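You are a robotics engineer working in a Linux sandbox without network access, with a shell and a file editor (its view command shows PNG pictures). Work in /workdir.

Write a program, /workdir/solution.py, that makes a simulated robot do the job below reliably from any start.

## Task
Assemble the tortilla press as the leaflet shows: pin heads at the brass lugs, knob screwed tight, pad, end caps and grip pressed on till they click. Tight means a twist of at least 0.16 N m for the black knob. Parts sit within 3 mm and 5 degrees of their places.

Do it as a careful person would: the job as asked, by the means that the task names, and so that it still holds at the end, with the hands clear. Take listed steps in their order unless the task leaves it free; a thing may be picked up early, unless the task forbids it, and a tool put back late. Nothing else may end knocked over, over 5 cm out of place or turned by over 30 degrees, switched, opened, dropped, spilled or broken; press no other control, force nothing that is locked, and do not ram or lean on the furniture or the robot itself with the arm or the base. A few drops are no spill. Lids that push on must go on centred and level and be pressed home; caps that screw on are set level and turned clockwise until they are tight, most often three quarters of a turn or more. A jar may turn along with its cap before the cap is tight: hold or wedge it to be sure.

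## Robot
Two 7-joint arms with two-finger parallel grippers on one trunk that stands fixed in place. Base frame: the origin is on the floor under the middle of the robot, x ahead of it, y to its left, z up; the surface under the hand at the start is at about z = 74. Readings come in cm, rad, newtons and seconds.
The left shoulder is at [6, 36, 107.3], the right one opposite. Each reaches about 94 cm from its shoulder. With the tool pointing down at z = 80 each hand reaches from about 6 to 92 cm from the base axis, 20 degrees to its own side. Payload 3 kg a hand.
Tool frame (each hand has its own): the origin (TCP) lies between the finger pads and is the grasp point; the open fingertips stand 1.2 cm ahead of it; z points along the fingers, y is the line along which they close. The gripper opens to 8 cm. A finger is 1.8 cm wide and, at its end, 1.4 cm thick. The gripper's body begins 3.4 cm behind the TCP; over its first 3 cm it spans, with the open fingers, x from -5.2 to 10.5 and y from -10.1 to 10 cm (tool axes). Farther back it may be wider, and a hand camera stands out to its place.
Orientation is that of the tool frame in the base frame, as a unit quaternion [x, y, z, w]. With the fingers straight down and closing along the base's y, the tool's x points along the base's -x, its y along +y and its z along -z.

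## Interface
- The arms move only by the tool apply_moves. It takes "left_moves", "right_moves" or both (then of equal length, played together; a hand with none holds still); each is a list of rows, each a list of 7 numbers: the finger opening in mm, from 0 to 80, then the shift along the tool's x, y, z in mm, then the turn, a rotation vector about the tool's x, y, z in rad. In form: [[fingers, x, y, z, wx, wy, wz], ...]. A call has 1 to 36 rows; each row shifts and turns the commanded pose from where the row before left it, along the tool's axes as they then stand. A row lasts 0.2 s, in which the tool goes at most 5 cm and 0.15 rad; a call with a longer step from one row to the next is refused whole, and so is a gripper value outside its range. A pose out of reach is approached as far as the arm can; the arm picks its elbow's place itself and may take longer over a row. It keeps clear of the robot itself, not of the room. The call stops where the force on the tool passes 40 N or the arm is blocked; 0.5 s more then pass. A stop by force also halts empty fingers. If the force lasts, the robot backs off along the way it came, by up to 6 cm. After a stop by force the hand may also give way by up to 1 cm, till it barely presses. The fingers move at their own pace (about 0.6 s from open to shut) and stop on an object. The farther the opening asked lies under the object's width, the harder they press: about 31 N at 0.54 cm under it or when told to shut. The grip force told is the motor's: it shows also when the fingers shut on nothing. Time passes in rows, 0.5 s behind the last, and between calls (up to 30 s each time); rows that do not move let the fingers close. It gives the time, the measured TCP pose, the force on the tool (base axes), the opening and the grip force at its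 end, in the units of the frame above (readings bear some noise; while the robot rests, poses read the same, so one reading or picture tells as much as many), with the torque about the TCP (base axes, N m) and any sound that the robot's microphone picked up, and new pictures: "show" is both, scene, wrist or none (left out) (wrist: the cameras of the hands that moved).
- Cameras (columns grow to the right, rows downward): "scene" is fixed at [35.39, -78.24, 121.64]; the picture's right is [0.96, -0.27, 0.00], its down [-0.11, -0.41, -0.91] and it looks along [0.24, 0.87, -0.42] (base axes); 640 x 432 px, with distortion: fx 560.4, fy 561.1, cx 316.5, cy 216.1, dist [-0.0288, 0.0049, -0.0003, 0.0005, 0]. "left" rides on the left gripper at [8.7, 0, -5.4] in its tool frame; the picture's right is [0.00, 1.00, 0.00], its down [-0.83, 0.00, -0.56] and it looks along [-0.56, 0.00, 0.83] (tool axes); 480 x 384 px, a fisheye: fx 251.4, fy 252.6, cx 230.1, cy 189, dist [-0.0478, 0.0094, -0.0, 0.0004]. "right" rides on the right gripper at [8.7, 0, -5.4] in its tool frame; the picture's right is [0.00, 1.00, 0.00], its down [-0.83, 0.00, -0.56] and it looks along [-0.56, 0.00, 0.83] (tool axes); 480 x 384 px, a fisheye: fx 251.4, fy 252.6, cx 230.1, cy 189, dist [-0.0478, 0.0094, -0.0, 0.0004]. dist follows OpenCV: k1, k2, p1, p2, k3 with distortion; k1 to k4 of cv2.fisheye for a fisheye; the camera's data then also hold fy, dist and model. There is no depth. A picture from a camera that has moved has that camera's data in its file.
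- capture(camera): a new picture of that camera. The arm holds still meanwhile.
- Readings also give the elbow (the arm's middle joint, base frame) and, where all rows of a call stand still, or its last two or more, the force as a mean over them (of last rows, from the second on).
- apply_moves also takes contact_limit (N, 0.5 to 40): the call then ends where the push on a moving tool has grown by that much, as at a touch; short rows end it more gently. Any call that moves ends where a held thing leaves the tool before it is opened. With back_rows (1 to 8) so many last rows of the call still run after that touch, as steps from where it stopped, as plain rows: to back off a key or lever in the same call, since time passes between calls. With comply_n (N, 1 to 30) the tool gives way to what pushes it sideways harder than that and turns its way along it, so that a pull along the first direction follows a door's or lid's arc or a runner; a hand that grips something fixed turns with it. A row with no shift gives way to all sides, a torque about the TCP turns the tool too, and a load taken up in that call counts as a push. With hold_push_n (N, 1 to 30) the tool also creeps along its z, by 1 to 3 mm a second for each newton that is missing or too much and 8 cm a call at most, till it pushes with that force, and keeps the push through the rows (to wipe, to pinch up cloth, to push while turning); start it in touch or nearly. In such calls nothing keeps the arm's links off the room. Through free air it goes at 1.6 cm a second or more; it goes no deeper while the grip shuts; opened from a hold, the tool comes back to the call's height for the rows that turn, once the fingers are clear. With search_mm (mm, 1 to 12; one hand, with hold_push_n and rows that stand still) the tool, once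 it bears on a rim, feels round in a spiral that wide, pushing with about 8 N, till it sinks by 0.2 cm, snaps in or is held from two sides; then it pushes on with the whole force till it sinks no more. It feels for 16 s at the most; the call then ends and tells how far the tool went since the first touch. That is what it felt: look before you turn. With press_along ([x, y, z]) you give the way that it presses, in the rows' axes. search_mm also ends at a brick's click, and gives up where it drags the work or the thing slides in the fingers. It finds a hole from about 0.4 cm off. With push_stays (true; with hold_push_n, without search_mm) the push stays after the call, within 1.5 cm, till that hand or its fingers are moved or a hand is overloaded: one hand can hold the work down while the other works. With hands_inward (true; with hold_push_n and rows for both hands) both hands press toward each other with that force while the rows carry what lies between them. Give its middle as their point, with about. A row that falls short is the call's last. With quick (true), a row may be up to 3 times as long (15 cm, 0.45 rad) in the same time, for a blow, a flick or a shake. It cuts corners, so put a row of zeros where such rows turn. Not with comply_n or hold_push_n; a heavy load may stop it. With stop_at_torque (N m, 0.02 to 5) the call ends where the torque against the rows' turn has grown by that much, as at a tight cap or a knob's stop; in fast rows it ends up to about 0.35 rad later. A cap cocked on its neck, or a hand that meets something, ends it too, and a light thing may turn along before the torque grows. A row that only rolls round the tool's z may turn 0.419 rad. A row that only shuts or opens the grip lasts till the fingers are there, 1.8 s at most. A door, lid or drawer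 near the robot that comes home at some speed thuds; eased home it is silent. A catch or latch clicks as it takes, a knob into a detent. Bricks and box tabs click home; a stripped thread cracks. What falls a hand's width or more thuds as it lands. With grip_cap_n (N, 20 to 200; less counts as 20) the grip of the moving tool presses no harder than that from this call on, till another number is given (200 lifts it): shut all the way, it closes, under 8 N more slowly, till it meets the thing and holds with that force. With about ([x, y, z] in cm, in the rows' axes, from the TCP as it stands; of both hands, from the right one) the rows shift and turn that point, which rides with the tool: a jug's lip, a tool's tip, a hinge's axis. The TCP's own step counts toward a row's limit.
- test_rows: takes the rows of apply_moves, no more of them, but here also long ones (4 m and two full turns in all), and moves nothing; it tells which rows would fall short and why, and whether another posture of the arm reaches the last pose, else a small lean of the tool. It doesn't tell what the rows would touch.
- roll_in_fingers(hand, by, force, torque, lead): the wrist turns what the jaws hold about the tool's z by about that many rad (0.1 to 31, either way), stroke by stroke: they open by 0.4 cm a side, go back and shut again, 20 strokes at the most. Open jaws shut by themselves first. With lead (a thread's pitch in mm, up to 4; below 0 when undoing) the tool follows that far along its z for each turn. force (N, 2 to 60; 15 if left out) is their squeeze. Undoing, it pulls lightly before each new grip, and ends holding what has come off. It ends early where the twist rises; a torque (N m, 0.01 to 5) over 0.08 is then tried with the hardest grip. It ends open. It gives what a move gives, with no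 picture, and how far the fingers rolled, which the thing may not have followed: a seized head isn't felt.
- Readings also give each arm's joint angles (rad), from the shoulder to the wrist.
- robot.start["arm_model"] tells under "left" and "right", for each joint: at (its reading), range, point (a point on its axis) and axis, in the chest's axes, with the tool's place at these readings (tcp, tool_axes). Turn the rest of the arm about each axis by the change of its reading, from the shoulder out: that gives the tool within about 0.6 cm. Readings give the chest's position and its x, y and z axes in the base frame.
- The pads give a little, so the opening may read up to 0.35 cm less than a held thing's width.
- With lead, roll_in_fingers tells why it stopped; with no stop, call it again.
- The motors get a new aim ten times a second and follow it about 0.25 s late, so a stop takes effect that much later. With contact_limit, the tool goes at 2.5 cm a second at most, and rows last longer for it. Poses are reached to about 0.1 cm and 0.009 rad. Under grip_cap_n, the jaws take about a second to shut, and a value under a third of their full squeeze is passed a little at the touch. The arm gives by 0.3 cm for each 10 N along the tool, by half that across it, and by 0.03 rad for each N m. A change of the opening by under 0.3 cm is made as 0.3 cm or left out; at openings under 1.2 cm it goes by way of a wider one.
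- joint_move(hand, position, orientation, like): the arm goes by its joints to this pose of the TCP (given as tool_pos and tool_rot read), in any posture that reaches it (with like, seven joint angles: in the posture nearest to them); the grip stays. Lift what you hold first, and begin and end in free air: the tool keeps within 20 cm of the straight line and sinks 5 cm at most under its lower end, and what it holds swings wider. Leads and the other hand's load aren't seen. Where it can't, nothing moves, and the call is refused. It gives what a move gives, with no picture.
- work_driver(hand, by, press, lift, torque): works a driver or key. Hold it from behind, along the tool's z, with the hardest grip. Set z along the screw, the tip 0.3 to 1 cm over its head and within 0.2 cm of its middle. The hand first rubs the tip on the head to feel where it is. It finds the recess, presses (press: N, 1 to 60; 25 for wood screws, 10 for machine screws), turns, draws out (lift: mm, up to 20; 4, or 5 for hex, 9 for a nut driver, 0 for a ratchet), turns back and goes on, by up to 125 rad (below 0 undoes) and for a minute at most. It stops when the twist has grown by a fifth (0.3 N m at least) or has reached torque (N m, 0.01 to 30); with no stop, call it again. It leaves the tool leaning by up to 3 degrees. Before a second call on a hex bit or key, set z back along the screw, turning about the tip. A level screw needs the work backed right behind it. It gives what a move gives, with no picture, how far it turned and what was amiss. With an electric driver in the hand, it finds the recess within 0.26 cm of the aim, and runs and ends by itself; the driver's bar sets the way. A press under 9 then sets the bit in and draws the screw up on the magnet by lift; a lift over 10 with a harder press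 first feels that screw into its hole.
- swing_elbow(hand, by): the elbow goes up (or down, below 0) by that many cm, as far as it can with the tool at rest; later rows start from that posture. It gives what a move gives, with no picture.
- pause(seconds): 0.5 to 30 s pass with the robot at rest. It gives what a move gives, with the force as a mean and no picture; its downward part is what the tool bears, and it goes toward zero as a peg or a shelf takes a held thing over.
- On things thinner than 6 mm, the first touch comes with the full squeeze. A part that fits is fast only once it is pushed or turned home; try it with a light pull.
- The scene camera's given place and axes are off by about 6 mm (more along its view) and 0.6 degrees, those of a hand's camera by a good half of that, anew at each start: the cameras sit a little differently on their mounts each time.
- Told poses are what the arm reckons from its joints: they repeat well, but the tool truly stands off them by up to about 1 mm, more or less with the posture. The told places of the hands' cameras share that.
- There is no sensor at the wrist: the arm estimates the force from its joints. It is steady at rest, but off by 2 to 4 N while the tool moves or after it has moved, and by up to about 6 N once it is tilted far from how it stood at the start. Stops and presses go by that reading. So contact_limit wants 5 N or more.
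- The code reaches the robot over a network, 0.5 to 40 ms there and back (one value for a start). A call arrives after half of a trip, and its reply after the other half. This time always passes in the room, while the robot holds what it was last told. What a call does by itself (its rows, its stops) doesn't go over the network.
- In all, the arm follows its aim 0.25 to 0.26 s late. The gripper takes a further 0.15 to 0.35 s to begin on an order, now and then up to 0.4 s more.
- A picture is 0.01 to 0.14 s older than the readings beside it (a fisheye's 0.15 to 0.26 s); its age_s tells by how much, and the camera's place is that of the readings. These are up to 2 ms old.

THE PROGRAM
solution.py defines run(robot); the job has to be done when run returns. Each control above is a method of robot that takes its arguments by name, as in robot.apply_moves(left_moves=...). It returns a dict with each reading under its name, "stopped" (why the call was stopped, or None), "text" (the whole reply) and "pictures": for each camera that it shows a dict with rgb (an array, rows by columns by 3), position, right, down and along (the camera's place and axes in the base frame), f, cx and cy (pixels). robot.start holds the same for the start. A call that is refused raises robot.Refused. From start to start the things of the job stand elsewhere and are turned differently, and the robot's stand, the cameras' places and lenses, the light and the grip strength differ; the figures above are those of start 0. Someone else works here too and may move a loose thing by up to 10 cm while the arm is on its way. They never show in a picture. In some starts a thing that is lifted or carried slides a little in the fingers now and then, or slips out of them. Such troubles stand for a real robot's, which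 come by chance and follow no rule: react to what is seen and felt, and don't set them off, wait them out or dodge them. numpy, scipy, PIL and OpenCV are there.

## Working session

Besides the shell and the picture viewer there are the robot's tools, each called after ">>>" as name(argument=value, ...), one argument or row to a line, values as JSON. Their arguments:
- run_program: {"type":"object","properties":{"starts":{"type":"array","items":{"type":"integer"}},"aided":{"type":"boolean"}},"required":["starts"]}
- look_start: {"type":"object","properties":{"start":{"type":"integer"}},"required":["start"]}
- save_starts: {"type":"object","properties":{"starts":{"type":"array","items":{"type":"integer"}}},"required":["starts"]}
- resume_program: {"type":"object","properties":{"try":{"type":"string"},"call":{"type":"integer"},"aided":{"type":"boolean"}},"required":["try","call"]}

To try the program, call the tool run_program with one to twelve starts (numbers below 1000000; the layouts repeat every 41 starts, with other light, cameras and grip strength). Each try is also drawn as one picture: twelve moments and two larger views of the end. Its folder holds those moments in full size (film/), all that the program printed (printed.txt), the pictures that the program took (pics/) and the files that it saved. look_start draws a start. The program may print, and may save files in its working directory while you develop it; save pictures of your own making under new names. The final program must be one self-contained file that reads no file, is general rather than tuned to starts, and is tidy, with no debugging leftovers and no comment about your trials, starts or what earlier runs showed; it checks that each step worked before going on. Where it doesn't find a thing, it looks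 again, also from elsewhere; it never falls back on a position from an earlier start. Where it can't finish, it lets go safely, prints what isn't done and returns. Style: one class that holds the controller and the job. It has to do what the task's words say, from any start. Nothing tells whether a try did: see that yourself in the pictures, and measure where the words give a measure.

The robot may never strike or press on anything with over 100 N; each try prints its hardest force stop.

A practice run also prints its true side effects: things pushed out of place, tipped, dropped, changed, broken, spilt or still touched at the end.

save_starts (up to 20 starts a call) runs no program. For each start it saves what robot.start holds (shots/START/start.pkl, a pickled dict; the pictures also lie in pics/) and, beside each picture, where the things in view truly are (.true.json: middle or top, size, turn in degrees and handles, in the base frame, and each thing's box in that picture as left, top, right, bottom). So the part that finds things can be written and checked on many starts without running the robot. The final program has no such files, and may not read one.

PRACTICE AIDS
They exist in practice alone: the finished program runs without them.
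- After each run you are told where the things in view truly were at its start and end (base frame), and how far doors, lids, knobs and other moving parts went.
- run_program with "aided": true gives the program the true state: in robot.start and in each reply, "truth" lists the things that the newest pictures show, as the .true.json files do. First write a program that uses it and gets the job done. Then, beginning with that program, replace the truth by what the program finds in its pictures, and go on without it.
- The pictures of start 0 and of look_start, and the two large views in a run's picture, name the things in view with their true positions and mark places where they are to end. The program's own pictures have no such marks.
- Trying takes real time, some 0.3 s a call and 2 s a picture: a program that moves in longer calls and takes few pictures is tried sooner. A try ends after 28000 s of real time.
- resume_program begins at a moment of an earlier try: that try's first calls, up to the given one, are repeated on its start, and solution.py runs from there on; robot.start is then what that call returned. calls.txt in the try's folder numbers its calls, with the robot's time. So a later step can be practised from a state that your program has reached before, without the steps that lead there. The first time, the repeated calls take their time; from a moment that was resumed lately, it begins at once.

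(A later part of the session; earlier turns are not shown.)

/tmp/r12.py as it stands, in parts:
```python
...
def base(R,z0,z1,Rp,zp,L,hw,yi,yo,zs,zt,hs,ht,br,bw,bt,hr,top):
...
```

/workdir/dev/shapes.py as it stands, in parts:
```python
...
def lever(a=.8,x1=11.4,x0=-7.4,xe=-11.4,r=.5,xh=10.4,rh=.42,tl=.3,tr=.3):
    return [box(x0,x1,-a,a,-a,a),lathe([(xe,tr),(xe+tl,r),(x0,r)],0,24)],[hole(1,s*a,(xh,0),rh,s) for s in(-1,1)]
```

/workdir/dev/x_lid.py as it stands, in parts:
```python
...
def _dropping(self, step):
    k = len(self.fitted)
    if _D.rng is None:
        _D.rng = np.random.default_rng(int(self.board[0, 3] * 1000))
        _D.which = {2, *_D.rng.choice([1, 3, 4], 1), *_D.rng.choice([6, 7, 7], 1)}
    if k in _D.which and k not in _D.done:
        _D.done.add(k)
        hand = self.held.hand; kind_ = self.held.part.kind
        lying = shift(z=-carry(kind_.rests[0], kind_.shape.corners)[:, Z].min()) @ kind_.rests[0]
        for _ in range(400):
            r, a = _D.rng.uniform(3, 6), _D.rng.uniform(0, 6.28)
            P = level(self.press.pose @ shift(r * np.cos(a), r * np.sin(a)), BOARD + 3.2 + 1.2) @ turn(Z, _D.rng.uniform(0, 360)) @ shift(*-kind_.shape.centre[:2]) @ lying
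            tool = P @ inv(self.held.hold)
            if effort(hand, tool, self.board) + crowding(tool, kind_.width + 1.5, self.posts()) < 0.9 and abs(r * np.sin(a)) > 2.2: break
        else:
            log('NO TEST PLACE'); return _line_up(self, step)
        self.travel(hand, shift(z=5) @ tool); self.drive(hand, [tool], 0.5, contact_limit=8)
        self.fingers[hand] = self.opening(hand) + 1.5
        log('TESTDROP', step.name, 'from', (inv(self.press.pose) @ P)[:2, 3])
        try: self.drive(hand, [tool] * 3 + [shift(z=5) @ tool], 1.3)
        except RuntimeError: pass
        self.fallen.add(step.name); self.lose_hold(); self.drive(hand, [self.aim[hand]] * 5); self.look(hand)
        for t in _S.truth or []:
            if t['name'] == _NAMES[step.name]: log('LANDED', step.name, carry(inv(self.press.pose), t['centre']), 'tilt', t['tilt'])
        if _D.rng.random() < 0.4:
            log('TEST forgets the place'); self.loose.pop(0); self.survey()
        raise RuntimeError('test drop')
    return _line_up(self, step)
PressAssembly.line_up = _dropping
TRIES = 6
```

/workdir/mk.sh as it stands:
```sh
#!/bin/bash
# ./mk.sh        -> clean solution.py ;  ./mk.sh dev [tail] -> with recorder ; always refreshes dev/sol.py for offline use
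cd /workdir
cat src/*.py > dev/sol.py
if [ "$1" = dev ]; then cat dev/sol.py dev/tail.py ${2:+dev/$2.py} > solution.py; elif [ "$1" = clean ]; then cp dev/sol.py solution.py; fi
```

>>> run_program(
  starts=[6984,6985,6986,6987,6988,6989,6990,6991,6992,6993,7006,7009],
)

```text
start 6984: the program ran to its end; ended at 1165 s after 547 calls; force stops 0; side effects: none; picture: runs/048_start6984/film.png
truly, at the start (base frame, cm): press base middle [68.2, 5.4, 79.3], turned -89.0 degrees; press lid middle [73.6, 34.7, 76.9], turned -158.0 degrees; press lever middle [67.1, -30.1, 76.2], turned -89.0 degrees; steel pin middle [53.9, -16.0, 77.0], turned -179.0 degrees; steel pin middle [60.4, -15.9, 77.0], turned -179.0 degrees; white pad middle [50.0, 22.8, 76.3], turned -108.0 degrees; black knob middle [56.8, 44.6, 76.8], turned 50.0 degrees; wooden grip middle [73.8, -23.0, 76.7], turned -89.0 degrees; black end cap middle [69.4, -9.7, 76.2], turned 90.0 degrees; black end cap middle [75.4, -15.1, 76.2], turned 90.0 degrees; bamboo prep board middle [66.2, 5.4, 75.5], turned -89.0 degrees
truly, at the end (base frame, cm): press base middle [60.3, -0.4, 79.3], turned -59.0 degrees; press lid middle [59.0, -1.2, 79.3], turned -59.0 degrees; press lever middle [60.3, -0.4, 82.0], turned -59.0 degrees; steel pin middle [51.3, -5.8, 79.1], turned -149.0 degrees; steel pin middle [69.2, 5.1, 81.9], turned -149.0 degrees; white pad middle [59.9, -0.7, 80.2], turned 121.0 degrees; black knob middle [61.3, -5.9, 80.0], turned -16.0 degrees; wooden grip middle [50.3, -6.4, 81.9], turned -59.0 degrees; black end cap middle [49.8, -3.2, 79.1], turned -149.0 degrees; black end cap middle [67.7, 7.6, 81.9], turned 44.0 degrees
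The press is assembled.

start 6985: the program ran to its end; ended at 1332 s after 629 calls; force stops 0; side effects: none; picture: runs/048_start6985/film.png
truly, at the start (base frame, cm): press base middle [73.0, 15.9, 79.3], turned -177.0 degrees; press lid middle [73.0, 44.3, 76.9], turned 7.0 degrees; press lever middle [70.1, -23.1, 76.2], turned -90.0 degrees; steel pin middle [57.1, -8.8, 77.0], turned 180.0 degrees; steel pin middle [63.6, -8.9, 77.0], turned 180.0 degrees; white pad middle [55.1, 32.1, 76.3], turned -47.0 degrees; black knob middle [52.7, 44.6, 76.8], turned -147.0 degrees; wooden grip middle [76.9, -16.2, 76.7], turned -90.0 degrees; black end cap middle [72.7, -2.8, 76.2], turned 89.0 degrees; black end cap middle [78.7, -8.3, 76.2], turned 89.0 degrees; bamboo prep board middle [69.8, 12.4, 75.5], turned -90.0 degrees
truly, at the end (base frame, cm): press base middle [62.6, 11.1, 79.3], turned -118.0 degrees; press lid middle [61.3, 11.8, 79.3], turned -118.0 degrees; press lever middle [62.7, 11.1, 82.0], turned -118.0 degrees; steel pin middle [53.4, 16.0, 79.1], turned 152.0 degrees; steel pin middle [71.9, 6.3, 81.9], turned 152.0 degrees; white pad middle [62.2, 11.3, 80.2], turned 62.0 degrees; black knob middle [58.4, 7.5, 80.0], turned 159.0 degrees; wooden grip middle [52.3, 16.6, 81.9], turned -118.0 degrees; black end cap middle [73.3, 9.0, 81.9], turned -25.0 degrees; black end cap middle [54.8, 18.7, 79.1], turned 152.0 degrees
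The press is assembled.

start 6986: the program ran to its end; ended at 1135 s after 543 calls; force stops 0; side effects: none; picture: runs/048_start6986/film.png
truly, at the start (base frame, cm): press base middle [55.3, -2.9, 79.3], turned -174.0 degrees; press lid middle [57.4, 23.7, 76.9], turned -68.0 degrees; press lever middle [52.3, -43.4, 76.2], turned -89.0 degrees; steel pin middle [38.9, -29.4, 77.0], turned -179.0 degrees; steel pin middle [45.4, -29.3, 77.0], turned -179.0 degrees; white pad middle [33.6, 1.6, 76.3], turned 67.0 degrees; black knob middle [41.2, 28.4, 76.8], turned 78.0 degrees; wooden grip middle [58.9, -36.2, 76.7], turned -89.0 degrees; black end cap middle [54.3, -22.9, 76.2], turned 90.0 degrees; black end cap middle [60.5, -28.3, 76.2], turned 90.0 degrees; leaflet middle [86.5, -0.2, 87.3], turned -100.0 degrees; bamboo prep board middle [51.0, -7.9, 75.5], turned -89.0 degrees
truly, at the end (base frame, cm): press base middle [55.4, -3.2, 79.3], turned -176.0 degrees; press lid middle [55.3, -1.8, 79.3], turned -176.0 degrees; press lever middle [55.5, -3.2, 82.0], turned -176.0 degrees; steel pin middle [54.7, 7.2, 79.1], turned 94.0 degrees; steel pin middle [56.3, -13.6, 81.9], turned 94.0 degrees; white pad middle [55.3, -2.8, 80.2], turned 5.0 degrees; black knob middle [50.0, -1.7, 80.0], turned 80.0 degrees; wooden grip middle [54.6, 8.4, 81.9], turned -176.0 degrees; black end cap middle [57.7, 7.4, 79.1], turned -86.0 degrees; black end cap middle [59.3, -13.4, 81.9], turned 94.0 degrees; bamboo prep board middle [51.0, -7.9, 75.5], turned -89.0 degrees
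The press is assembled.

start 6987: the program ran to its end; ended at 1165 s after 549 calls; force stops 0; side effects: none; picture: runs/048_start6987/film.png
truly, at the start (base frame, cm): press base middle [67.6, 5.1, 79.3], turned -90.0 degrees; press lid middle [74.1, 30.2, 76.9], turned -75.0 degrees; press lever middle [66.0, -30.4, 76.2], turned -90.0 degrees; steel pin middle [53.0, -16.1, 77.0], turned 180.0 degrees; steel pin middle [59.5, -16.1, 77.0], turned 180.0 degrees; white pad middle [50.1, 25.8, 76.3], turned 58.0 degrees; black knob middle [49.9, 39.3, 76.8], turned -172.0 degrees; wooden grip middle [72.8, -23.4, 76.7], turned -90.0 degrees; black end cap middle [68.6, -10.0, 76.2], turned 89.0 degrees; black end cap middle [74.6, -15.5, 76.2], turned 89.0 degrees; bamboo prep board middle [65.6, 5.1, 75.5], turned -90.0 degrees
truly, at the end (base frame, cm): press base middle [58.6, 1.6, 79.3], turned -62.0 degrees; press lid middle [57.2, 0.9, 79.3], turned -62.0 degrees; press lever middle [58.7, 1.6, 82.0], turned -62.0 degrees; steel pin middle [49.3, -3.2, 79.1], turned -152.0 degrees; steel pin middle [67.9, 6.5, 81.9], turned -152.0 degrees; white pad middle [58.1, 1.3, 80.2], turned -62.0 degrees; black knob middle [59.2, -4.0, 80.0], turned 167.0 degrees; wooden grip middle [48.3, -3.8, 81.9], turned -62.0 degrees; black end cap middle [47.9, -0.5, 79.1], turned -152.0 degrees; black end cap middle [66.5, 9.2, 81.9], turned 28.0 degrees
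The press is assembled.

start 6988: the program ran to its end; ended at 1116 s after 518 calls; force stops 0; side effects: none; picture: runs/048_start6988/film.png
truly, at the start (base frame, cm): press base middle [57.3, 9.6, 79.3], turned 103.0 degrees; press lid middle [62.4, 37.6, 76.9], turned 28.0 degrees; press lever middle [57.8, -30.4, 76.2], turned -90.0 degrees; steel pin middle [44.6, -16.2, 77.0], turned -180.0 degrees; steel pin middle [51.1, -16.2, 77.0], turned -180.0 degrees; white pad middle [40.0, 19.7, 76.3], turned 46.0 degrees; black knob middle [46.9, 31.6, 76.8], turned 66.0 degrees; wooden grip middle [64.5, -23.4, 76.7], turned -90.0 degrees; black end cap middle [60.1, -10.0, 76.2], turned 90.0 degrees; black end cap middle [66.2, -15.5, 76.2], turned 90.0 degrees; bamboo prep board middle [57.0, 5.1, 75.5], turned -90.0 degrees; leaflet middle [87.5, 13.0, 87.3], turned -88.0 degrees; short stadium wall middle [72.0, -59.5, 77.7], turned 0.0 degrees; short stadium wall middle [72.0, -63.5, 77.7], turned 0.0 degrees
truly, at the end (base frame, cm): press base middle [43.5, 2.4, 79.3], turned 14.0 degrees; press lid middle [43.9, 0.9, 79.3], turned 14.0 degrees; press lever middle [43.4, 2.4, 82.0], turned 14.0 degrees; steel pin middle [46.0, -7.7, 79.1], turned -76.0 degrees; steel pin middle [40.8, 12.6, 81.9], turned -76.0 degrees; white pad middle [43.7, 1.8, 80.2], turned 14.0 degrees; black knob middle [49.1, 1.7, 80.0], turned 50.0 degrees; wooden grip middle [46.2, -8.9, 81.9], turned 14.0 degrees; black end cap middle [43.0, -8.5, 79.1], turned 104.0 degrees; black end cap middle [37.9, 11.8, 81.9], turned -76.0 degrees
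The press is assembled.

start 6989: the program ran to its end; ended at 1524 s after 744 calls; force stops 0; side effects: none; picture: runs/048_start6989/film.png
truly, at the start (base frame, cm): press base middle [64.5, -2.4, 79.3], turned -101.0 degrees; press lid middle [61.7, 31.5, 76.9], turned 92.0 degrees; press lever middle [61.0, -38.5, 76.2], turned -90.0 degrees; steel pin middle [47.9, -24.2, 77.0], turned -180.0 degrees; steel pin middle [54.4, -24.2, 77.0], turned -180.0 degrees; white pad middle [44.4, 1.0, 76.3], turned -72.0 degrees; black knob middle [45.9, 25.8, 76.8], turned 84.0 degrees; wooden grip middle [67.8, -31.5, 76.7], turned -90.0 degrees; black end cap middle [63.5, -18.1, 76.2], turned 89.0 degrees; black end cap middle [69.5, -23.6, 76.2], turned 89.0 degrees; bamboo prep board middle [60.5, -3.0, 75.5], turned -90.0 degrees
truly, at the end (base frame, cm): press base middle [62.7, -5.3, 79.3], turned -70.0 degrees; press lid middle [61.2, -5.8, 79.3], turned -70.0 degrees; press lever middle [62.7, -5.3, 82.0], turned -70.0 degrees; steel pin middle [72.5, -1.6, 81.9], turned -160.0 degrees; steel pin middle [52.8, -8.8, 79.1], turned -160.0 degrees; white pad middle [62.2, -5.5, 80.2], turned -70.0 degrees; black knob middle [62.5, -10.9, 80.0], turned 156.0 degrees; wooden grip middle [51.8, -9.3, 81.9], turned -70.0 degrees; black end cap middle [71.4, 1.2, 81.9], turned 20.0 degrees; black end cap middle [51.8, -6.0, 79.1], turned -160.0 degrees
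The press is assembled.

start 6990: the program ran to its end; ended at 1542 s after 736 calls; force stops 0; side effects: none; picture: runs/048_start6990/film.png
truly, at the start (base frame, cm): press base middle [79.5, 0.5, 79.3], turned 88.0 degrees; press lid middle [78.5, 32.3, 76.9], turned -167.0 degrees; press lever middle [70.7, -32.1, 76.2], turned -92.0 degrees; steel pin middle [58.2, -17.4, 77.0], turned 178.0 degrees; steel pin middle [64.7, -17.6, 77.0], turned 178.0 degrees; white pad middle [53.0, 17.6, 75.1], turned 3.0 degrees; black knob middle [55.8, 28.1, 76.8], turned -170.0 degrees; wooden grip middle [77.7, -25.3, 76.7], turned -92.0 degrees; black end cap middle [73.9, -11.8, 76.2], turned 87.0 degrees; black end cap middle [79.7, -17.5, 76.2], turned 87.0 degrees; bamboo prep board middle [71.5, 3.4, 75.5], turned -92.0 degrees
truly, at the end (base frame, cm): press base middle [55.3, -0.1, 79.3], turned 178.0 degrees; press lid middle [55.4, 1.4, 79.3], turned 178.0 degrees; press lever middle [55.3, -0.1, 82.0], turned 178.0 degrees; steel pin middle [55.8, 10.3, 79.1], turned 88.0 degrees; steel pin middle [54.9, -10.5, 81.9], turned 88.0 degrees; white pad middle [55.3, 0.4, 80.2], turned -3.0 degrees; black knob middle [50.2, 2.1, 80.0], turned 142.0 degrees; wooden grip middle [55.8, 11.6, 81.9], turned 178.0 degrees; black end cap middle [58.9, 10.2, 79.1], turned 88.0 degrees; black end cap middle [57.9, -10.7, 81.9], turned -92.0 degrees
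The press is assembled.

start 6991: the program ran to its end; ended at 1361 s after 652 calls; force stops 0; side effects: none; picture: runs/048_start6991/film.png
truly, at the start (base frame, cm): press base middle [65.2, 1.7, 79.3], turned 90.0 degrees; press lid middle [66.6, 32.0, 76.9], turned 101.0 degrees; press lever middle [62.9, -36.6, 76.2], turned -88.0 degrees; steel pin middle [49.3, -22.8, 77.0], turned -178.0 degrees; steel pin middle [55.8, -22.6, 77.0], turned -178.0 degrees; white pad middle [46.8, 15.2, 76.3], turned 62.0 degrees; black knob middle [46.0, 35.7, 76.8], turned -13.0 degrees; wooden grip middle [69.4, -29.4, 76.7], turned -88.0 degrees; black end cap middle [64.7, -16.1, 76.2], turned 91.0 degrees; black end cap middle [70.9, -21.4, 76.2], turned 91.0 degrees; bamboo prep board middle [61.2, -1.1, 75.5], turned -88.0 degrees; short stadium wall middle [77.0, -69.5, 77.7], turned 0.0 degrees
truly, at the end (base frame, cm): press base middle [52.2, -2.9, 79.3], turned 0.0 degrees; press lid middle [52.2, -4.4, 79.3], turned 0.0 degrees; press lever middle [52.3, -2.9, 82.0], turned 0.0 degrees; steel pin middle [52.1, -13.3, 79.1], turned -90.0 degrees; steel pin middle [52.1, 7.5, 81.9], turned -90.0 degrees; white pad middle [52.2, -3.4, 80.2], turned 0.0 degrees; black knob middle [57.4, -4.9, 80.0], turned -70.0 degrees; wooden grip middle [52.4, -14.6, 81.9], turned 0.0 degrees; black end cap middle [49.1, -13.3, 79.1], turned -90.0 degrees; black end cap middle [49.1, 7.5, 81.9], turned -91.0 degrees
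The press is assembled.

start 6992: the program ran to its end; ended at 1255 s after 584 calls; force stops 0; side effects: none; picture: runs/048_start6992/film.png
truly, at the start (base frame, cm): press base middle [73.8, -5.9, 79.3], turned 79.0 degrees; press lid middle [62.7, 22.6, 76.9], turned 83.0 degrees; press lever middle [66.0, -39.9, 76.2], turned -90.0 degrees; steel pin middle [52.8, -25.7, 77.0], turned -180.0 degrees; steel pin middle [59.3, -25.6, 77.0], turned -180.0 degrees; white pad middle [50.8, 6.7, 76.3], turned 176.0 degrees; black knob middle [47.7, 36.2, 76.8], turned 50.0 degrees; wooden grip middle [72.7, -32.8, 76.7], turned -90.0 degrees; black end cap middle [68.4, -19.4, 76.2], turned 90.0 degrees; black end cap middle [74.4, -24.9, 76.2], turned 90.0 degrees; bamboo prep board middle [65.3, -4.4, 75.5], turned -90.0 degrees
truly, at the end (base frame, cm): press base middle [56.1, -5.6, 79.3], turned 137.0 degrees; press lid middle [57.2, -4.4, 79.3], turned 137.0 degrees; press lever middle [56.2, -5.7, 81.9], turned 137.0 degrees; steel pin middle [63.3, 2.0, 79.1], turned 47.0 degrees; steel pin middle [49.1, -13.4, 81.9], turned 47.0 degrees; white pad middle [56.6, -5.2, 80.2], turned 137.0 degrees; black knob middle [53.8, -0.5, 80.0], turned 29.0 degrees; wooden grip middle [64.1, 2.9, 81.9], turned 137.0 degrees; black end cap middle [65.5, -0.1, 79.1], turned 46.0 degrees; black end cap middle [51.3, -15.4, 81.9], turned -133.0 degrees
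The press is assembled.

start 6993: the program ran to its end; ended at 1264 s after 584 calls; force stops 0; side effects: none; picture: runs/048_start6993/film.png
truly, at the start (base frame, cm): press base middle [63.0, -1.5, 79.3], turned -89.0 degrees; press lid middle [66.1, 25.4, 76.9], turned -163.0 degrees; press lever middle [62.1, -37.0, 76.2], turned -89.0 degrees; steel pin middle [48.8, -23.0, 77.0], turned -179.0 degrees; steel pin middle [55.3, -22.9, 77.0], turned -179.0 degrees; white pad middle [44.7, 15.8, 76.3], turned 96.0 degrees; black knob middle [44.9, 31.7, 76.8], turned 117.0 degrees; wooden grip middle [68.7, -29.9, 76.7], turned -89.0 degrees; black end cap middle [64.2, -16.5, 76.2], turned 90.0 degrees; black end cap middle [70.3, -21.9, 76.2], turned 90.0 degrees; bamboo prep board middle [61.0, -1.5, 75.5], turned -89.0 degrees; leaflet middle [95.9, 6.8, 87.3], turned -94.0 degrees
truly, at the end (base frame, cm): press base middle [58.2, -6.5, 79.3], turned -60.0 degrees; press lid middle [56.9, -7.3, 79.3], turned -60.0 degrees; press lever middle [58.2, -6.5, 82.0], turned -60.0 degrees; steel pin middle [49.2, -11.8, 79.1], turned -150.0 degrees; steel pin middle [67.2, -1.2, 81.9], turned -150.0 degrees; white pad middle [57.7, -6.8, 80.2], turned -59.0 degrees; black knob middle [59.1, -12.1, 80.0], turned 78.0 degrees; wooden grip middle [48.2, -12.4, 81.9], turned -60.0 degrees; black end cap middle [47.6, -9.2, 79.1], turned 31.0 degrees; black end cap middle [65.7, 1.4, 81.9], turned -153.0 degrees
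The press is assembled.

start 7006: the program ran to its end; ended at 1250 s after 604 calls; force stops 0; side effects: none; picture: runs/048_start7006/film.png
truly, at the start (base frame, cm): press base middle [58.0, 1.5, 79.3], turned -99.0 degrees; press lid middle [74.3, 24.8, 76.9], turned 79.0 degrees; press lever middle [66.7, -32.0, 76.2], turned -90.0 degrees; steel pin middle [53.6, -17.8, 77.0], turned -180.0 degrees; steel pin middle [60.1, -17.7, 77.0], turned -180.0 degrees; white pad middle [50.3, 15.1, 76.3], turned -160.0 degrees; black knob middle [57.5, 31.8, 76.8], turned -20.0 degrees; wooden grip middle [73.5, -24.9, 76.7], turned -90.0 degrees; black end cap middle [69.2, -11.6, 76.2], turned 91.0 degrees; black end cap middle [75.2, -17.0, 76.2], turned 91.0 degrees; bamboo prep board middle [66.1, 3.5, 75.5], turned -90.0 degrees
truly, at the end (base frame, cm): press base middle [56.9, -0.7, 79.3], turned -38.0 degrees; press lid middle [55.9, -2.0, 79.3], turned -38.0 degrees; press lever middle [56.9, -0.7, 82.0], turned -37.0 degrees; steel pin middle [50.4, -8.9, 79.1], turned -128.0 degrees; steel pin middle [63.2, 7.6, 81.9], turned -128.0 degrees; white pad middle [56.5, -1.2, 80.2], turned 142.0 degrees; black knob middle [59.7, -5.6, 80.0], turned -52.0 degrees; wooden grip middle [49.8, -9.9, 81.9], turned -37.0 degrees; black end cap middle [48.0, -7.1, 79.1], turned -128.0 degrees; black end cap middle [60.8, 9.5, 81.9], turned -129.0 degrees
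The press is assembled.

start 7009: the program ran to its end; ended at 1718 s after 844 calls; force stops 1, the hardest at 40 N; side effects: none; picture: runs/048_start7009/film.png
truly, at the start (base frame, cm): press base middle [62.2, 5.5, 79.3], turned -96.0 degrees; press lid middle [64.8, 37.0, 76.9], turned 5.0 degrees; press lever middle [68.0, -26.9, 76.2], turned -90.0 degrees; steel pin middle [54.8, -12.7, 77.0], turned -180.0 degrees; steel pin middle [61.3, -12.7, 77.0], turned -180.0 degrees; white pad middle [51.4, 23.6, 76.3], turned 18.0 degrees; black knob middle [50.9, 35.9, 76.8], turned -173.0 degrees; wooden grip middle [74.7, -19.9, 76.7], turned -90.0 degrees; black end cap middle [70.4, -6.5, 76.2], turned 91.0 degrees; black end cap middle [76.4, -12.0, 76.2], turned 91.0 degrees; bamboo prep board middle [67.3, 8.6, 75.5], turned -90.0 degrees
truly, at the end (base frame, cm): press base middle [59.0, 7.7, 79.3], turned -19.0 degrees; press lid middle [58.5, 6.3, 79.3], turned -19.0 degrees; press lever middle [59.0, 7.7, 82.0], turned -19.0 degrees; steel pin middle [55.5, -2.1, 79.1], turned -109.0 degrees; steel pin middle [62.4, 17.6, 81.9], turned -109.0 degrees; white pad middle [58.9, 7.2, 80.2], turned -19.0 degrees; black knob middle [63.3, 4.1, 80.0], turned -176.0 degrees; wooden grip middle [55.1, -3.3, 81.9], turned -19.0 degrees; black end cap middle [52.7, -1.2, 79.1], turned 72.0 degrees; black end cap middle [59.5, 18.6, 81.9], turned 71.0 degrees
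The press is assembled.
```

```bash
cd /workdir; cmp solution.py solution_048_clean.py && echo same; ls runs/048_start7009; cat > dev/end048.py <<'E'
import numpy as np
# start: base(x,y,yaw) lid(x,y,z,yaw) lever(x,y,z,yaw) pinS pinT pad(x,y,z,yaw) knob grip capS capT
R={
6984:[(60.3,-.4,-59),(59.0,-1.2,79.3,-59),(60.3,-.4,82.0,-59),(51.3,-5.8,79.1),(69.2,5.1,81.9),(59.9,-.7,80.2,121),(61.3,-5.9,80.0),(50.3,-6.4,81.9),(49.8,-3.2,79.1),(67.7,7.6,81.9)],
6985:[(62.6,11.1,-118),(61.3,11.8,79.3,-118),(62.7,11.1,82.0,-118),(53.4,16.0,79.1),(71.9,6.3,81.9),(62.2,11.3,80.2,62),(58.4,7.5,80.0),(52.3,16.6,81.9),(54.8,18.7,79.1),(73.3,9.0,81.9)],
6986:[(55.4,-3.2,-176),(55.3,-1.8,79.3,-176),(55.5,-3.2,82.0,-176),(54.7,7.2,79.1),(56.3,-13.6,81.9),(55.3,-2.8,80.2,5),(50.0,-1.7,80.0),(54.6,8.4,81.9),(57.7,7.4,79.1),(59.3,-13.4,81.9)],
6987:[(58.6,1.6,-62),(57.2,.9,79.3,-62),(58.7,1.6,82.0,-62),(49.3,-3.2,79.1),(67.9,6.5,81.9),(58.1,1.3,80.2,-62),(59.2,-4.0,80.0),(48.3,-3.8,81.9),(47.9,-.5,79.1),(66.5,9.2,81.9)],
6988:[(43.5,2.4,14),(43.9,.9,79.3,14),(43.4,2.4,82.0,14),(46.0,-7.7,79.1),(40.8,12.6,81.9),(43.7,1.8,80.2,14),(49.1,1.7,80.0),(46.2,-8.9,81.9),(43.0,-8.5,79.1),(37.9,11.8,81.9)],
6989:[(62.7,-5.3,-70),(61.2,-5.8,79.3,-70),(62.7,-5.3,82.0,-70),(52.8,-8.8,79.1),(72.5,-1.6,81.9),(62.2,-5.5,80.2,-70),(62.5,-10.9,80.0),(51.8,-9.3,81.9),(51.8,-6.0,79.1),(71.4,1.2,81.9)],
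6990:[(55.3,-.1,178),(55.4,1.4,79.3,178),(55.3,-.1,82.0,178),(55.8,10.3,79.1),(54.9,-10.5,81.9),(55.3,.4,80.2,-3),(50.2,2.1,80.0),(55.8,11.6,81.9),(58.9,10.2,79.1),(57.9,-10.7,81.9)],
6991:[(52.2,-2.9,0),(52.2,-4.4,79.3,0),(52.3,-2.9,82.0,0),(52.1,-13.3,79.1),(52.1,7.5,81.9),(52.2,-3.4,80.2,0),(57.4,-4.9,80.0),(52.4,-14.6,81.9),(49.1,-13.3,79.1),(49.1,7.5,81.9)],
6992:[(56.1,-5.6,137),(57.2,-4.4,79.3,137),(56.2,-5.7,81.9,137),(63.3,2.0,79.1),(49.1,-13.4,81.9),(56.6,-5.2,80.2,137),(53.8,-.5,80.0),(64.1,2.9,81.9),(65.5,-.1,79.1),(51.3,-15.4,81.9)],
6993:[(58.2,-6.5,-60),(56.9,-7.3,79.3,-60),(58.2,-6.5,82.0,-60),(49.2,-11.8,79.1),(67.2,-1.2,81.9),(57.7,-6.8,80.2,-59),(59.1,-12.1,80.0),(48.2,-12.4,81.9),(47.6,-9.2,79.1),(65.7,1.4,81.9)],
7006:[(56.9,-.7,-38),(55.9,-2.0,79.3,-38),(56.9,-.7,82.0,-37),(50.4,-8.9,79.1),(63.2,7.6,81.9),(56.5,-1.2,80.2,142),(59.7,-5.6,80.0),(49.8,-9.9,81.9),(48.0,-7.1,79.1),(60.8,9.5,81.9)],
7009:[(59.0,7.7,-19),(58.5,6.3,79.3,-19),(59.0,7.7,82.0,-19),(55.5,-2.1,79.1),(62.4,17.6,81.9),(58.9,7.2,80.2,-19),(63.3,4.1,80.0),(55.1,-3.3,81.9),(52.7,-1.2,79.1),(59.5,18.6,81.9)]}
N='lid lever pinS pinT pad knob grip capS capT'.split()
S=np.array([(-1.5,0,79.3),(0,0,82.0),(-10.42,.05,79.2),(10.42,.05,82.0),(-.5,0,80.2),(-2,-5.2,80.0),(-11.65,0,82.0),(-10.42,3.1,79.2),(10.42,3.1,82.0)])
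print('      ',*['%5s'%n for n in N])
for s,(b,*P) in R.items():
    best=None
    for d in np.linspace(-.5,.5,11):   # the base's turn is given in whole degrees
        a=np.radians(b[2]+90+d); M=np.array([[np.cos(a),np.sin(a)],[-np.sin(a),np.cos(a)]])
        e=np.linalg.norm(np.array([[*M@(np.array(p[:2])-b[:2]),p[2]] for p in P])-S,axis=1)
        if best is None or e[[2,3]].sum()<best[[2,3]].sum(): best=e
    print(s,' ',*['%5.2f'%x for x in best],'turn',[(p[3]-b[2]+90)%180-90 for p in P if len(p)>3])
E
python3 dev/end048.py; grep -n -i "40 N\|force on the tool pass\|left the tool" -r runs/048_start*/calls.txt | cut -c1-220 | head -20; head -5 runs/048_start7009/calls.txt | cut -c1-200
```

```text
same
calls.txt
film
film.png
pics
printed.txt
solution.py
         lid lever  pinS  pinT   pad  knob  grip  capS  capT
6984    0.03  0.00  0.13  0.11  0.05  0.02  0.12  0.11  0.16 turn [0, 0, 0]
6985    0.03  0.10  0.10  0.11  0.05  0.08  0.13  0.10  0.11 turn [0, 0, 0]
6986    0.10  0.10  0.11  0.11  0.12  0.11  0.14  0.10  0.11 turn [0, 0, 1]
6987    0.07  0.10  0.11  0.14  0.09  0.07  0.11  0.11  0.14 turn [0, 0, 0]
6988    0.06  0.10  0.10  0.17  0.14  0.08  0.20  0.13  0.12 turn [0, 0, 0]
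6989    0.09  0.00  0.14  0.13  0.04  0.11  0.11  0.12  0.10 turn [0, 0, 0]
6990    0.03  0.00  0.10  0.10  0.02  0.03  0.12  0.11  0.12 turn [0, 0, -1]
6991    0.00  0.10  0.11  0.11  0.00  0.00  0.23  0.10  0.10 turn [0, 0, 0]
6992    0.13  0.17  0.14  0.15  0.16  0.20  0.15  0.13  0.11 turn [0, 0, 0]
6993    0.04  0.00  0.11  0.12  0.08  0.11  0.11  0.14  0.15 turn [0, 0, 1]
7006    0.14  0.00  0.12  0.12  0.14  0.16  0.11  0.14  0.13 turn [0, 1, 0]
7009    0.02  0.00  0.10  0.11  0.07  0.05  0.11  0.15  0.11 turn [0, 0, 0]
1 3.9 s apply_moves
2 5.7 s joint_move
3 6.4 s apply_moves
4 7.2 s apply_moves
5 8.5 s joint_move
```

View /workdir/runs/048_start7009/film.png

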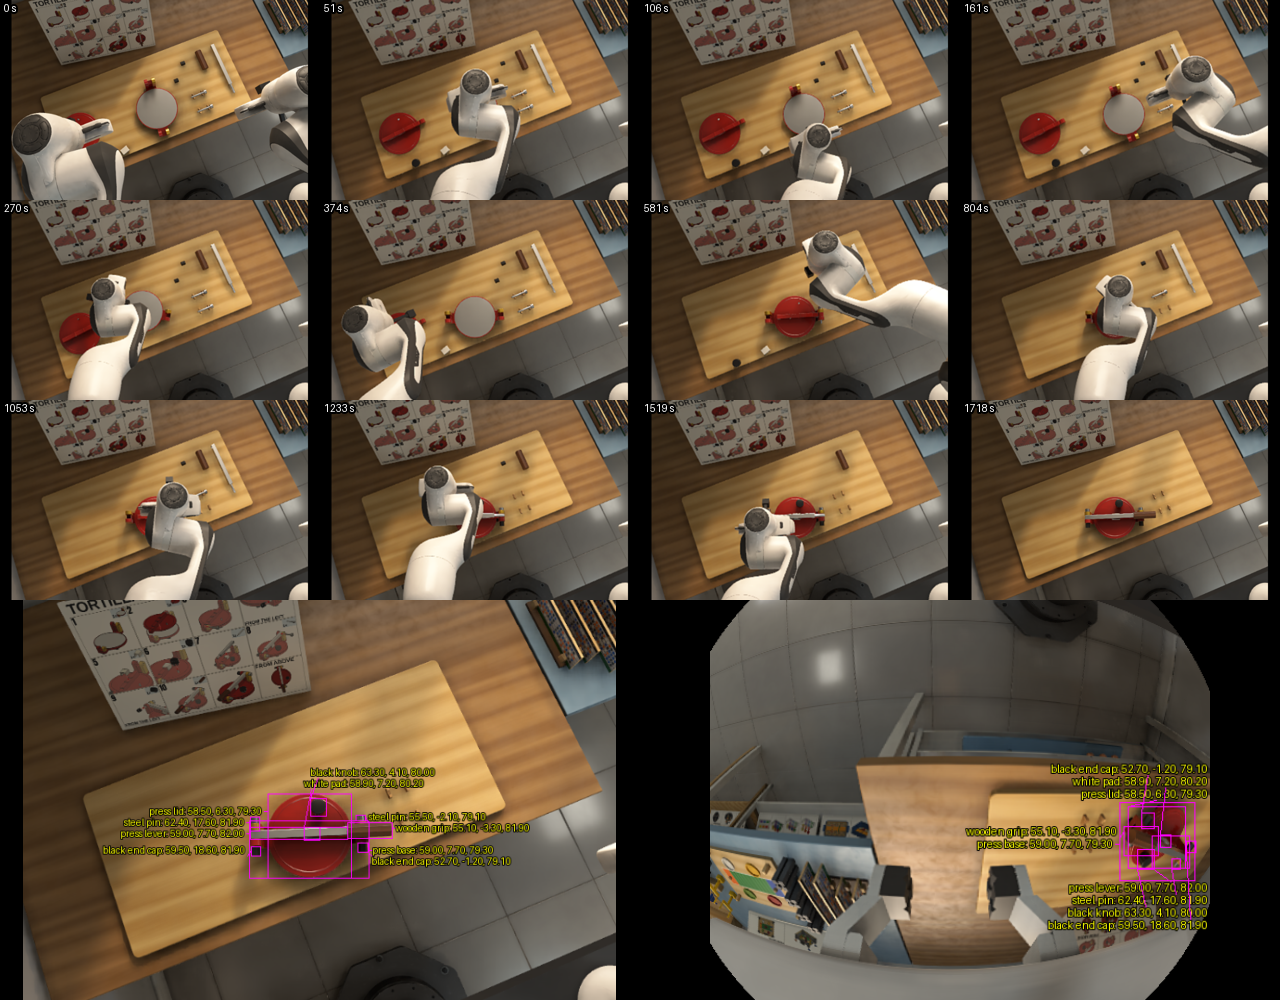

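```bash
cd /workdir && for d in runs/048_start*; do echo $d $(awk '{$1=$2=$3="";print}' $d/calls.txt | sort | uniq -c | sort -rn | tr -s ' ' | tr '\n' ';' | cut -c1-300); done; sed -i 's/if k in _D.which and k not in _D.done:/if _S.truth and k in _D.which and k not in _D.done:/; s/^TRIES = 6/TRIES = 9/' dev/x_lid.py && ./mk.sh dev x_lid
```

```text
runs/048_start6984 446 apply_moves; 96 joint_move; 5 roll_in_fingers;
runs/048_start6985 516 apply_moves; 108 joint_move; 5 roll_in_fingers;
runs/048_start6986 446 apply_moves; 92 joint_move; 5 roll_in_fingers;
runs/048_start6987 449 apply_moves; 95 joint_move; 5 roll_in_fingers;
runs/048_start6988 424 apply_moves; 89 joint_move; 5 roll_in_fingers;
runs/048_start6989 605 apply_moves; 134 joint_move; 5 roll_in_fingers;
runs/048_start6990 606 apply_moves; 125 joint_move; 5 roll_in_fingers;
runs/048_start6991 532 apply_moves; 115 joint_move; 5 roll_in_fingers;
runs/048_start6992 483 apply_moves; 96 joint_move; 5 roll_in_fingers;
runs/048_start6993 484 apply_moves; 95 joint_move; 5 roll_in_fingers;
runs/048_start7006 491 apply_moves; 108 joint_move; 5 roll_in_fingers;
runs/048_start7009 691 apply_moves; 148 joint_move; 5 roll_in_fingers;
```

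>>> run_program(
  starts=[36,27,5,14],
  aided=true,
)

```text
start 36: the program ran to its end; ended at 2296 s after 1078 calls; force stops 0; side effects: none; picture: runs/049_start36/film.png
truly, at the start (base frame, cm): press base middle [58.0, 1.5, 79.3], turned -99.0 degrees; press lid middle [74.3, 24.8, 76.9], turned 79.0 degrees; press lever middle [66.7, -32.0, 76.2], turned -90.0 degrees; steel pin middle [53.6, -17.8, 77.0], turned -180.0 degrees; steel pin middle [60.1, -17.7, 77.0], turned -180.0 degrees; white pad middle [50.3, 15.1, 76.3], turned -160.0 degrees; black knob middle [57.5, 31.8, 76.8], turned -20.0 degrees; wooden grip middle [73.5, -24.9, 76.7], turned -90.0 degrees; black end cap middle [69.2, -11.6, 76.2], turned 91.0 degrees; black end cap middle [75.2, -17.0, 76.2], turned 91.0 degrees; bamboo prep board middle [66.1, 3.5, 75.5], turned -90.0 degrees
truly, at the end (base frame, cm): press base middle [61.4, 2.9, 79.3], turned -114.0 degrees; press lid middle [59.9, 3.5, 79.3], turned -113.0 degrees; press lever middle [61.3, 2.9, 82.0], turned -114.0 degrees; steel pin middle [51.8, 7.1, 79.1], turned 157.0 degrees; steel pin middle [71.0, -1.2, 81.9], turned 156.0 degrees; white pad middle [60.8, 3.1, 80.2], turned -114.0 degrees; black knob middle [57.4, -1.1, 80.0], turned -154.0 degrees; wooden grip middle [50.6, 7.6, 81.9], turned -114.0 degrees; black end cap middle [72.2, 1.5, 81.9], turned 156.0 degrees; black end cap middle [53.0, 9.9, 79.1], turned -24.0 degrees
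The press is assembled.
setbacks: ['test drop', "the fingers didn't close on the part", 'test drop', 'test drop', 'the cap keeps missing its pin', 'a part slipped out of the fingers']

start 27: the program ran to its end; ended at 1930 s after 923 calls; force stops 0; side effects: none; picture: runs/049_start27/film.png
truly, at the start (base frame, cm): press base middle [62.5, -3.0, 79.3], turned -90.0 degrees; press lid middle [65.2, 29.0, 76.9], turned -167.0 degrees; press lever middle [61.0, -38.5, 76.2], turned -90.0 degrees; steel pin middle [47.9, -24.2, 77.0], turned -180.0 degrees; steel pin middle [54.4, -24.2, 77.0], turned -180.0 degrees; white pad middle [46.6, 17.8, 76.3], turned 168.0 degrees; black knob middle [46.3, 36.6, 76.8], turned 55.0 degrees; wooden grip middle [67.8, -31.5, 76.7], turned -90.0 degrees; black end cap middle [63.5, -18.1, 76.2], turned 89.0 degrees; black end cap middle [69.5, -23.6, 76.2], turned 89.0 degrees; bamboo prep board middle [60.5, -3.0, 75.5], turned -90.0 degrees
truly, at the end (base frame, cm): press base middle [53.5, 4.0, 79.3], turned -44.0 degrees; press lid middle [52.4, 3.0, 79.3], turned -44.0 degrees; press lever middle [53.4, 4.1, 82.0], turned -44.0 degrees; steel pin middle [46.1, -3.3, 79.1], turned -134.0 degrees; steel pin middle [60.7, 11.6, 81.9], turned -134.0 degrees; white pad middle [53.1, 3.7, 80.2], turned 135.0 degrees; black knob middle [55.8, -1.0, 80.0], turned -12.0 degrees; wooden grip middle [45.3, -4.2, 81.9], turned -44.0 degrees; black end cap middle [44.0, -1.2, 79.1], turned 46.0 degrees; black end cap middle [58.6, 13.7, 81.9], turned -137.0 degrees
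The press is assembled.
setbacks: ['test drop', 'test drop', "the fingers didn't close on the part", 'the cap has shifted in the fingers', 'test drop']

start 5: the program ran to its end; ended at 1676 s after 778 calls; force stops 0; side effects: none; picture: runs/049_start5/film.png
truly, at the start (base frame, cm): press base middle [70.7, -2.2, 79.3], turned 111.0 degrees; press lid middle [72.7, 22.0, 76.9], turned 95.0 degrees; press lever middle [66.7, -40.1, 76.2], turned -90.0 degrees; steel pin middle [53.6, -25.9, 77.0], turned -180.0 degrees; steel pin middle [60.1, -25.8, 77.0], turned -180.0 degrees; white pad middle [46.0, 9.8, 75.1], turned -178.0 degrees; black knob middle [54.0, 20.6, 76.8], turned 54.0 degrees; wooden grip middle [73.4, -33.0, 76.7], turned -90.0 degrees; black end cap middle [69.1, -19.6, 76.2], turned 89.0 degrees; black end cap middle [75.1, -25.1, 76.2], turned 89.0 degrees; bamboo prep board middle [66.1, -4.6, 75.5], turned -90.0 degrees
truly, at the end (base frame, cm): press base middle [58.5, -9.3, 79.3], turned 141.0 degrees; press lid middle [59.6, -8.0, 79.3], turned 141.0 degrees; press lever middle [58.5, -9.3, 82.0], turned 142.0 degrees; steel pin middle [65.1, -1.2, 79.1], turned 51.0 degrees; steel pin middle [52.1, -17.5, 81.9], turned 51.0 degrees; white pad middle [58.9, -8.8, 80.2], turned 141.0 degrees; black knob middle [55.8, -4.4, 80.0], turned 63.0 degrees; wooden grip middle [65.8, -0.2, 81.9], turned 142.0 degrees; black end cap middle [67.5, -3.0, 79.1], turned 51.0 degrees; black end cap middle [54.4, -19.4, 81.9], turned -127.0 degrees
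The press is assembled.
setbacks: ['test drop', 'test drop', 'test drop', "the grip isn't where it was"]

start 14: the program ran to its end; ended at 1574 s after 770 calls; force stops 0; side effects: none; picture: runs/049_start14/film.png
truly, at the start (base frame, cm): press base middle [68.2, 5.5, 79.3], turned -89.0 degrees; press lid middle [73.6, 34.7, 76.9], turned -157.0 degrees; press lever middle [67.2, -30.1, 76.2], turned -89.0 degrees; steel pin middle [53.9, -16.0, 77.0], turned -179.0 degrees; steel pin middle [60.4, -15.9, 77.0], turned -179.0 degrees; white pad middle [50.0, 22.8, 76.3], turned -108.0 degrees; black knob middle [56.8, 44.6, 76.8], turned 50.0 degrees; wooden grip middle [73.8, -23.0, 76.7], turned -89.0 degrees; black end cap middle [69.4, -9.6, 76.2], turned 90.0 degrees; black end cap middle [75.4, -15.0, 76.2], turned 90.0 degrees; bamboo prep board middle [66.2, 5.4, 75.5], turned -89.0 degrees
truly, at the end (base frame, cm): press base middle [60.1, 2.3, 79.3], turned -58.0 degrees; press lid middle [58.8, 1.5, 79.3], turned -58.0 degrees; press lever middle [60.1, 2.2, 82.0], turned -58.0 degrees; steel pin middle [51.1, -3.1, 79.1], turned -148.0 degrees; steel pin middle [69.0, 7.8, 81.9], turned -148.0 degrees; white pad middle [59.6, 2.0, 80.2], turned 122.0 degrees; black knob middle [61.0, -3.2, 80.0], turned 40.0 degrees; wooden grip middle [50.2, -3.8, 81.9], turned -58.0 degrees; black end cap middle [49.6, -0.6, 79.1], turned -148.0 degrees; black end cap middle [67.4, 10.4, 81.9], turned 33.0 degrees
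The press is assembled.
setbacks: ['test drop', 'the cap has shifted in the fingers', 'a part slipped out of the fingers', 'test drop', 'test drop']
```

```bash
cd /workdir && cp solution_048_clean.py solution.py && cmp solution.py runs/048_start7009/solution.py && echo "solution.py = the file of try 048"; grep -n "#" solution.py | grep -v "# -----" | cut -c1-150
```

```text
solution.py = the file of try 048
153:# The edges of the open fingers that stand out best in the hand's own camera.
163:TABLE, BOARD = 74.0, 75.4                # heights of the table top and of the board's top
166:LUG, LUG_SIDE = 10.4, 2.12               # a lug's distance from the base's middle, and its outer face
169:DECKS = BOARD + 2.4, BOARD + 3.2         # where a fallen part may lie on the bare base, and on the lid
171:DOWN = turn(Y, 180)                      # the tool pointing down, its camera toward -x
174:# How a part's colour stands out from wood, as weights of log(G), log(R/G) and log(G/B).
243:CRADLE = np.array([(1.0, 0, 1.2, 0.2), (4.3, 0, 1.2, 0.2)])     # the posts on which a pin waits
268:PLAY = {"lid": (4, 0, 2.7), "lever": (-6, 0, 0.4)}      # the parts that can swing a little, and where to pinch them
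269:LONG = "lever", "grip"                   # the parts that look much the same when they are off along their length
270:BEHIND_HEAD = -9.9                       # how far before its seat a cap is when it has passed the pin's head
271:# How a second hand may stand behind the tall lugs; by leaning it makes room for the first.
277:# How far a part may be from its guessed pose: cm along, then degrees about, three axes.
281:# The share of its edges by which a part counts as found: beyond doubt, a small one, one on its seat, a big one.
595:GAPE = 1.5                               # how much wider than a part the fingers come down on it
596:TOO_HARD = 10.0                          # the effort of a pose that can't be had
841:TRIES = 16                               # how often a step is begun before the job is given up
842:SQUEEZED = 7.35                          # the fingers' opening over a pin's head and its clicked cap
843:PIN_AIMS = (0, 0), (2, 0), (-1.5, 0), (4, 0), (-3.5, 0), (1, 1.5), (1, -1.5), (6, 0)     # a pin's droop and swerve
844:CAP_AIMS = (0, 0.11), (0, 0.18), (0, 0.04), (0.08, 0.11), (-0.08, 0.11)     # beside and over the pin's axis
```

>>> run_program(
  starts=[7010],
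)

```text
start 7010: the program ran to its end; ended at 1621 s after 776 calls; force stops 0; side effects: none; picture: runs/050_start7010/film.png
truly, at the start (base frame, cm): press base middle [70.4, 15.3, 79.3], turned -178.0 degrees; press lid middle [70.6, 43.6, 76.9], turned 30.0 degrees; press lever middle [67.3, -22.0, 76.2], turned -90.0 degrees; steel pin middle [54.2, -7.8, 77.0], turned -180.0 degrees; steel pin middle [60.7, -7.8, 77.0], turned -180.0 degrees; white pad middle [50.9, 22.2, 76.3], turned -68.0 degrees; black knob middle [48.8, 39.2, 76.8], turned -49.0 degrees; wooden grip middle [74.0, -15.0, 76.7], turned -90.0 degrees; black end cap middle [69.7, -1.6, 76.2], turned 90.0 degrees; black end cap middle [75.7, -7.1, 76.2], turned 90.0 degrees; bamboo prep board middle [66.6, 13.5, 75.5], turned -90.0 degrees
truly, at the end (base frame, cm): press base middle [63.6, 13.2, 79.3], turned 152.0 degrees; press lid middle [64.3, 14.7, 79.3], turned 152.0 degrees; press lever middle [63.5, 13.2, 81.9], turned 152.0 degrees; steel pin middle [58.7, 4.0, 81.9], turned 62.0 degrees; steel pin middle [68.6, 22.4, 79.1], turned 62.0 degrees; white pad middle [63.9, 13.8, 80.2], turned 152.0 degrees; black knob middle [60.0, 17.6, 80.0], turned -78.0 degrees; wooden grip middle [69.1, 23.5, 81.9], turned -167.0 degrees; black end cap middle [71.3, 21.0, 79.1], turned 61.0 degrees; black end cap middle [61.3, 2.6, 81.9], turned -118.0 degrees
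The press is assembled.
```

```bash
cd /workdir && cmp solution.py runs/050_start7010/solution.py && echo same; ./py - <<'E'
import glob,cv2,numpy as np
f=sorted(glob.glob('/workdir/runs/050_start7010/pics/*.png'),key=lambda p:int(p.split('/')[-1].split('_')[0]))[-4:]
print(f)
cv2.imwrite('/workdir/m0.png',np.vstack([np.hstack([cv2.resize(cv2.imread(p),None,fx=1.6,fy=1.6,interpolation=cv2.INTER_CUBIC) for p in f[i:i+2]]) for i in (0,2)]))
a=np.radians(152+90); M=np.array([[np.cos(a),np.sin(a)],[-np.sin(a),np.cos(a)]])
for n,p,s in (('lid',(64.3,14.7),(-1.5,0)),('lever',(63.5,13.2),(0,0)),('pinT',(58.7,4.0),(10.42,.05)),('pinS',(68.6,22.4),(-10.42,.05)),('pad',(63.9,13.8),(-.5,0)),('knob',(60,17.6),(-2,-5.2)),('grip',(69.1,23.5),(-11.65,0)),('capS',(71.3,21),(-10.42,3.1)),('capT',(61.3,2.6),(10.42,3.1))):
    print(n,np.round(M@(np.array(p)-(63.6,13.2))-s,2))
E
```

```text
same
['/workdir/runs/050_start7010/pics/806_left.png', '/workdir/runs/050_start7010/pics/809_left.png', '/workdir/runs/050_start7010/pics/830_left.png', '/workdir/runs/050_start7010/pics/834_left.png']
lid [-0.15 -0.09]
lever [ 0.05 -0.09]
pinT [ 0.   -0.06]
pinS [-0.05  0.05]
pad [-0.17 -0.02]
knob [-0.19 -0.04]
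grip [-0.03  0.02]
capS [-0.08  0.04]
capT [ 0.02 -0.15]
```

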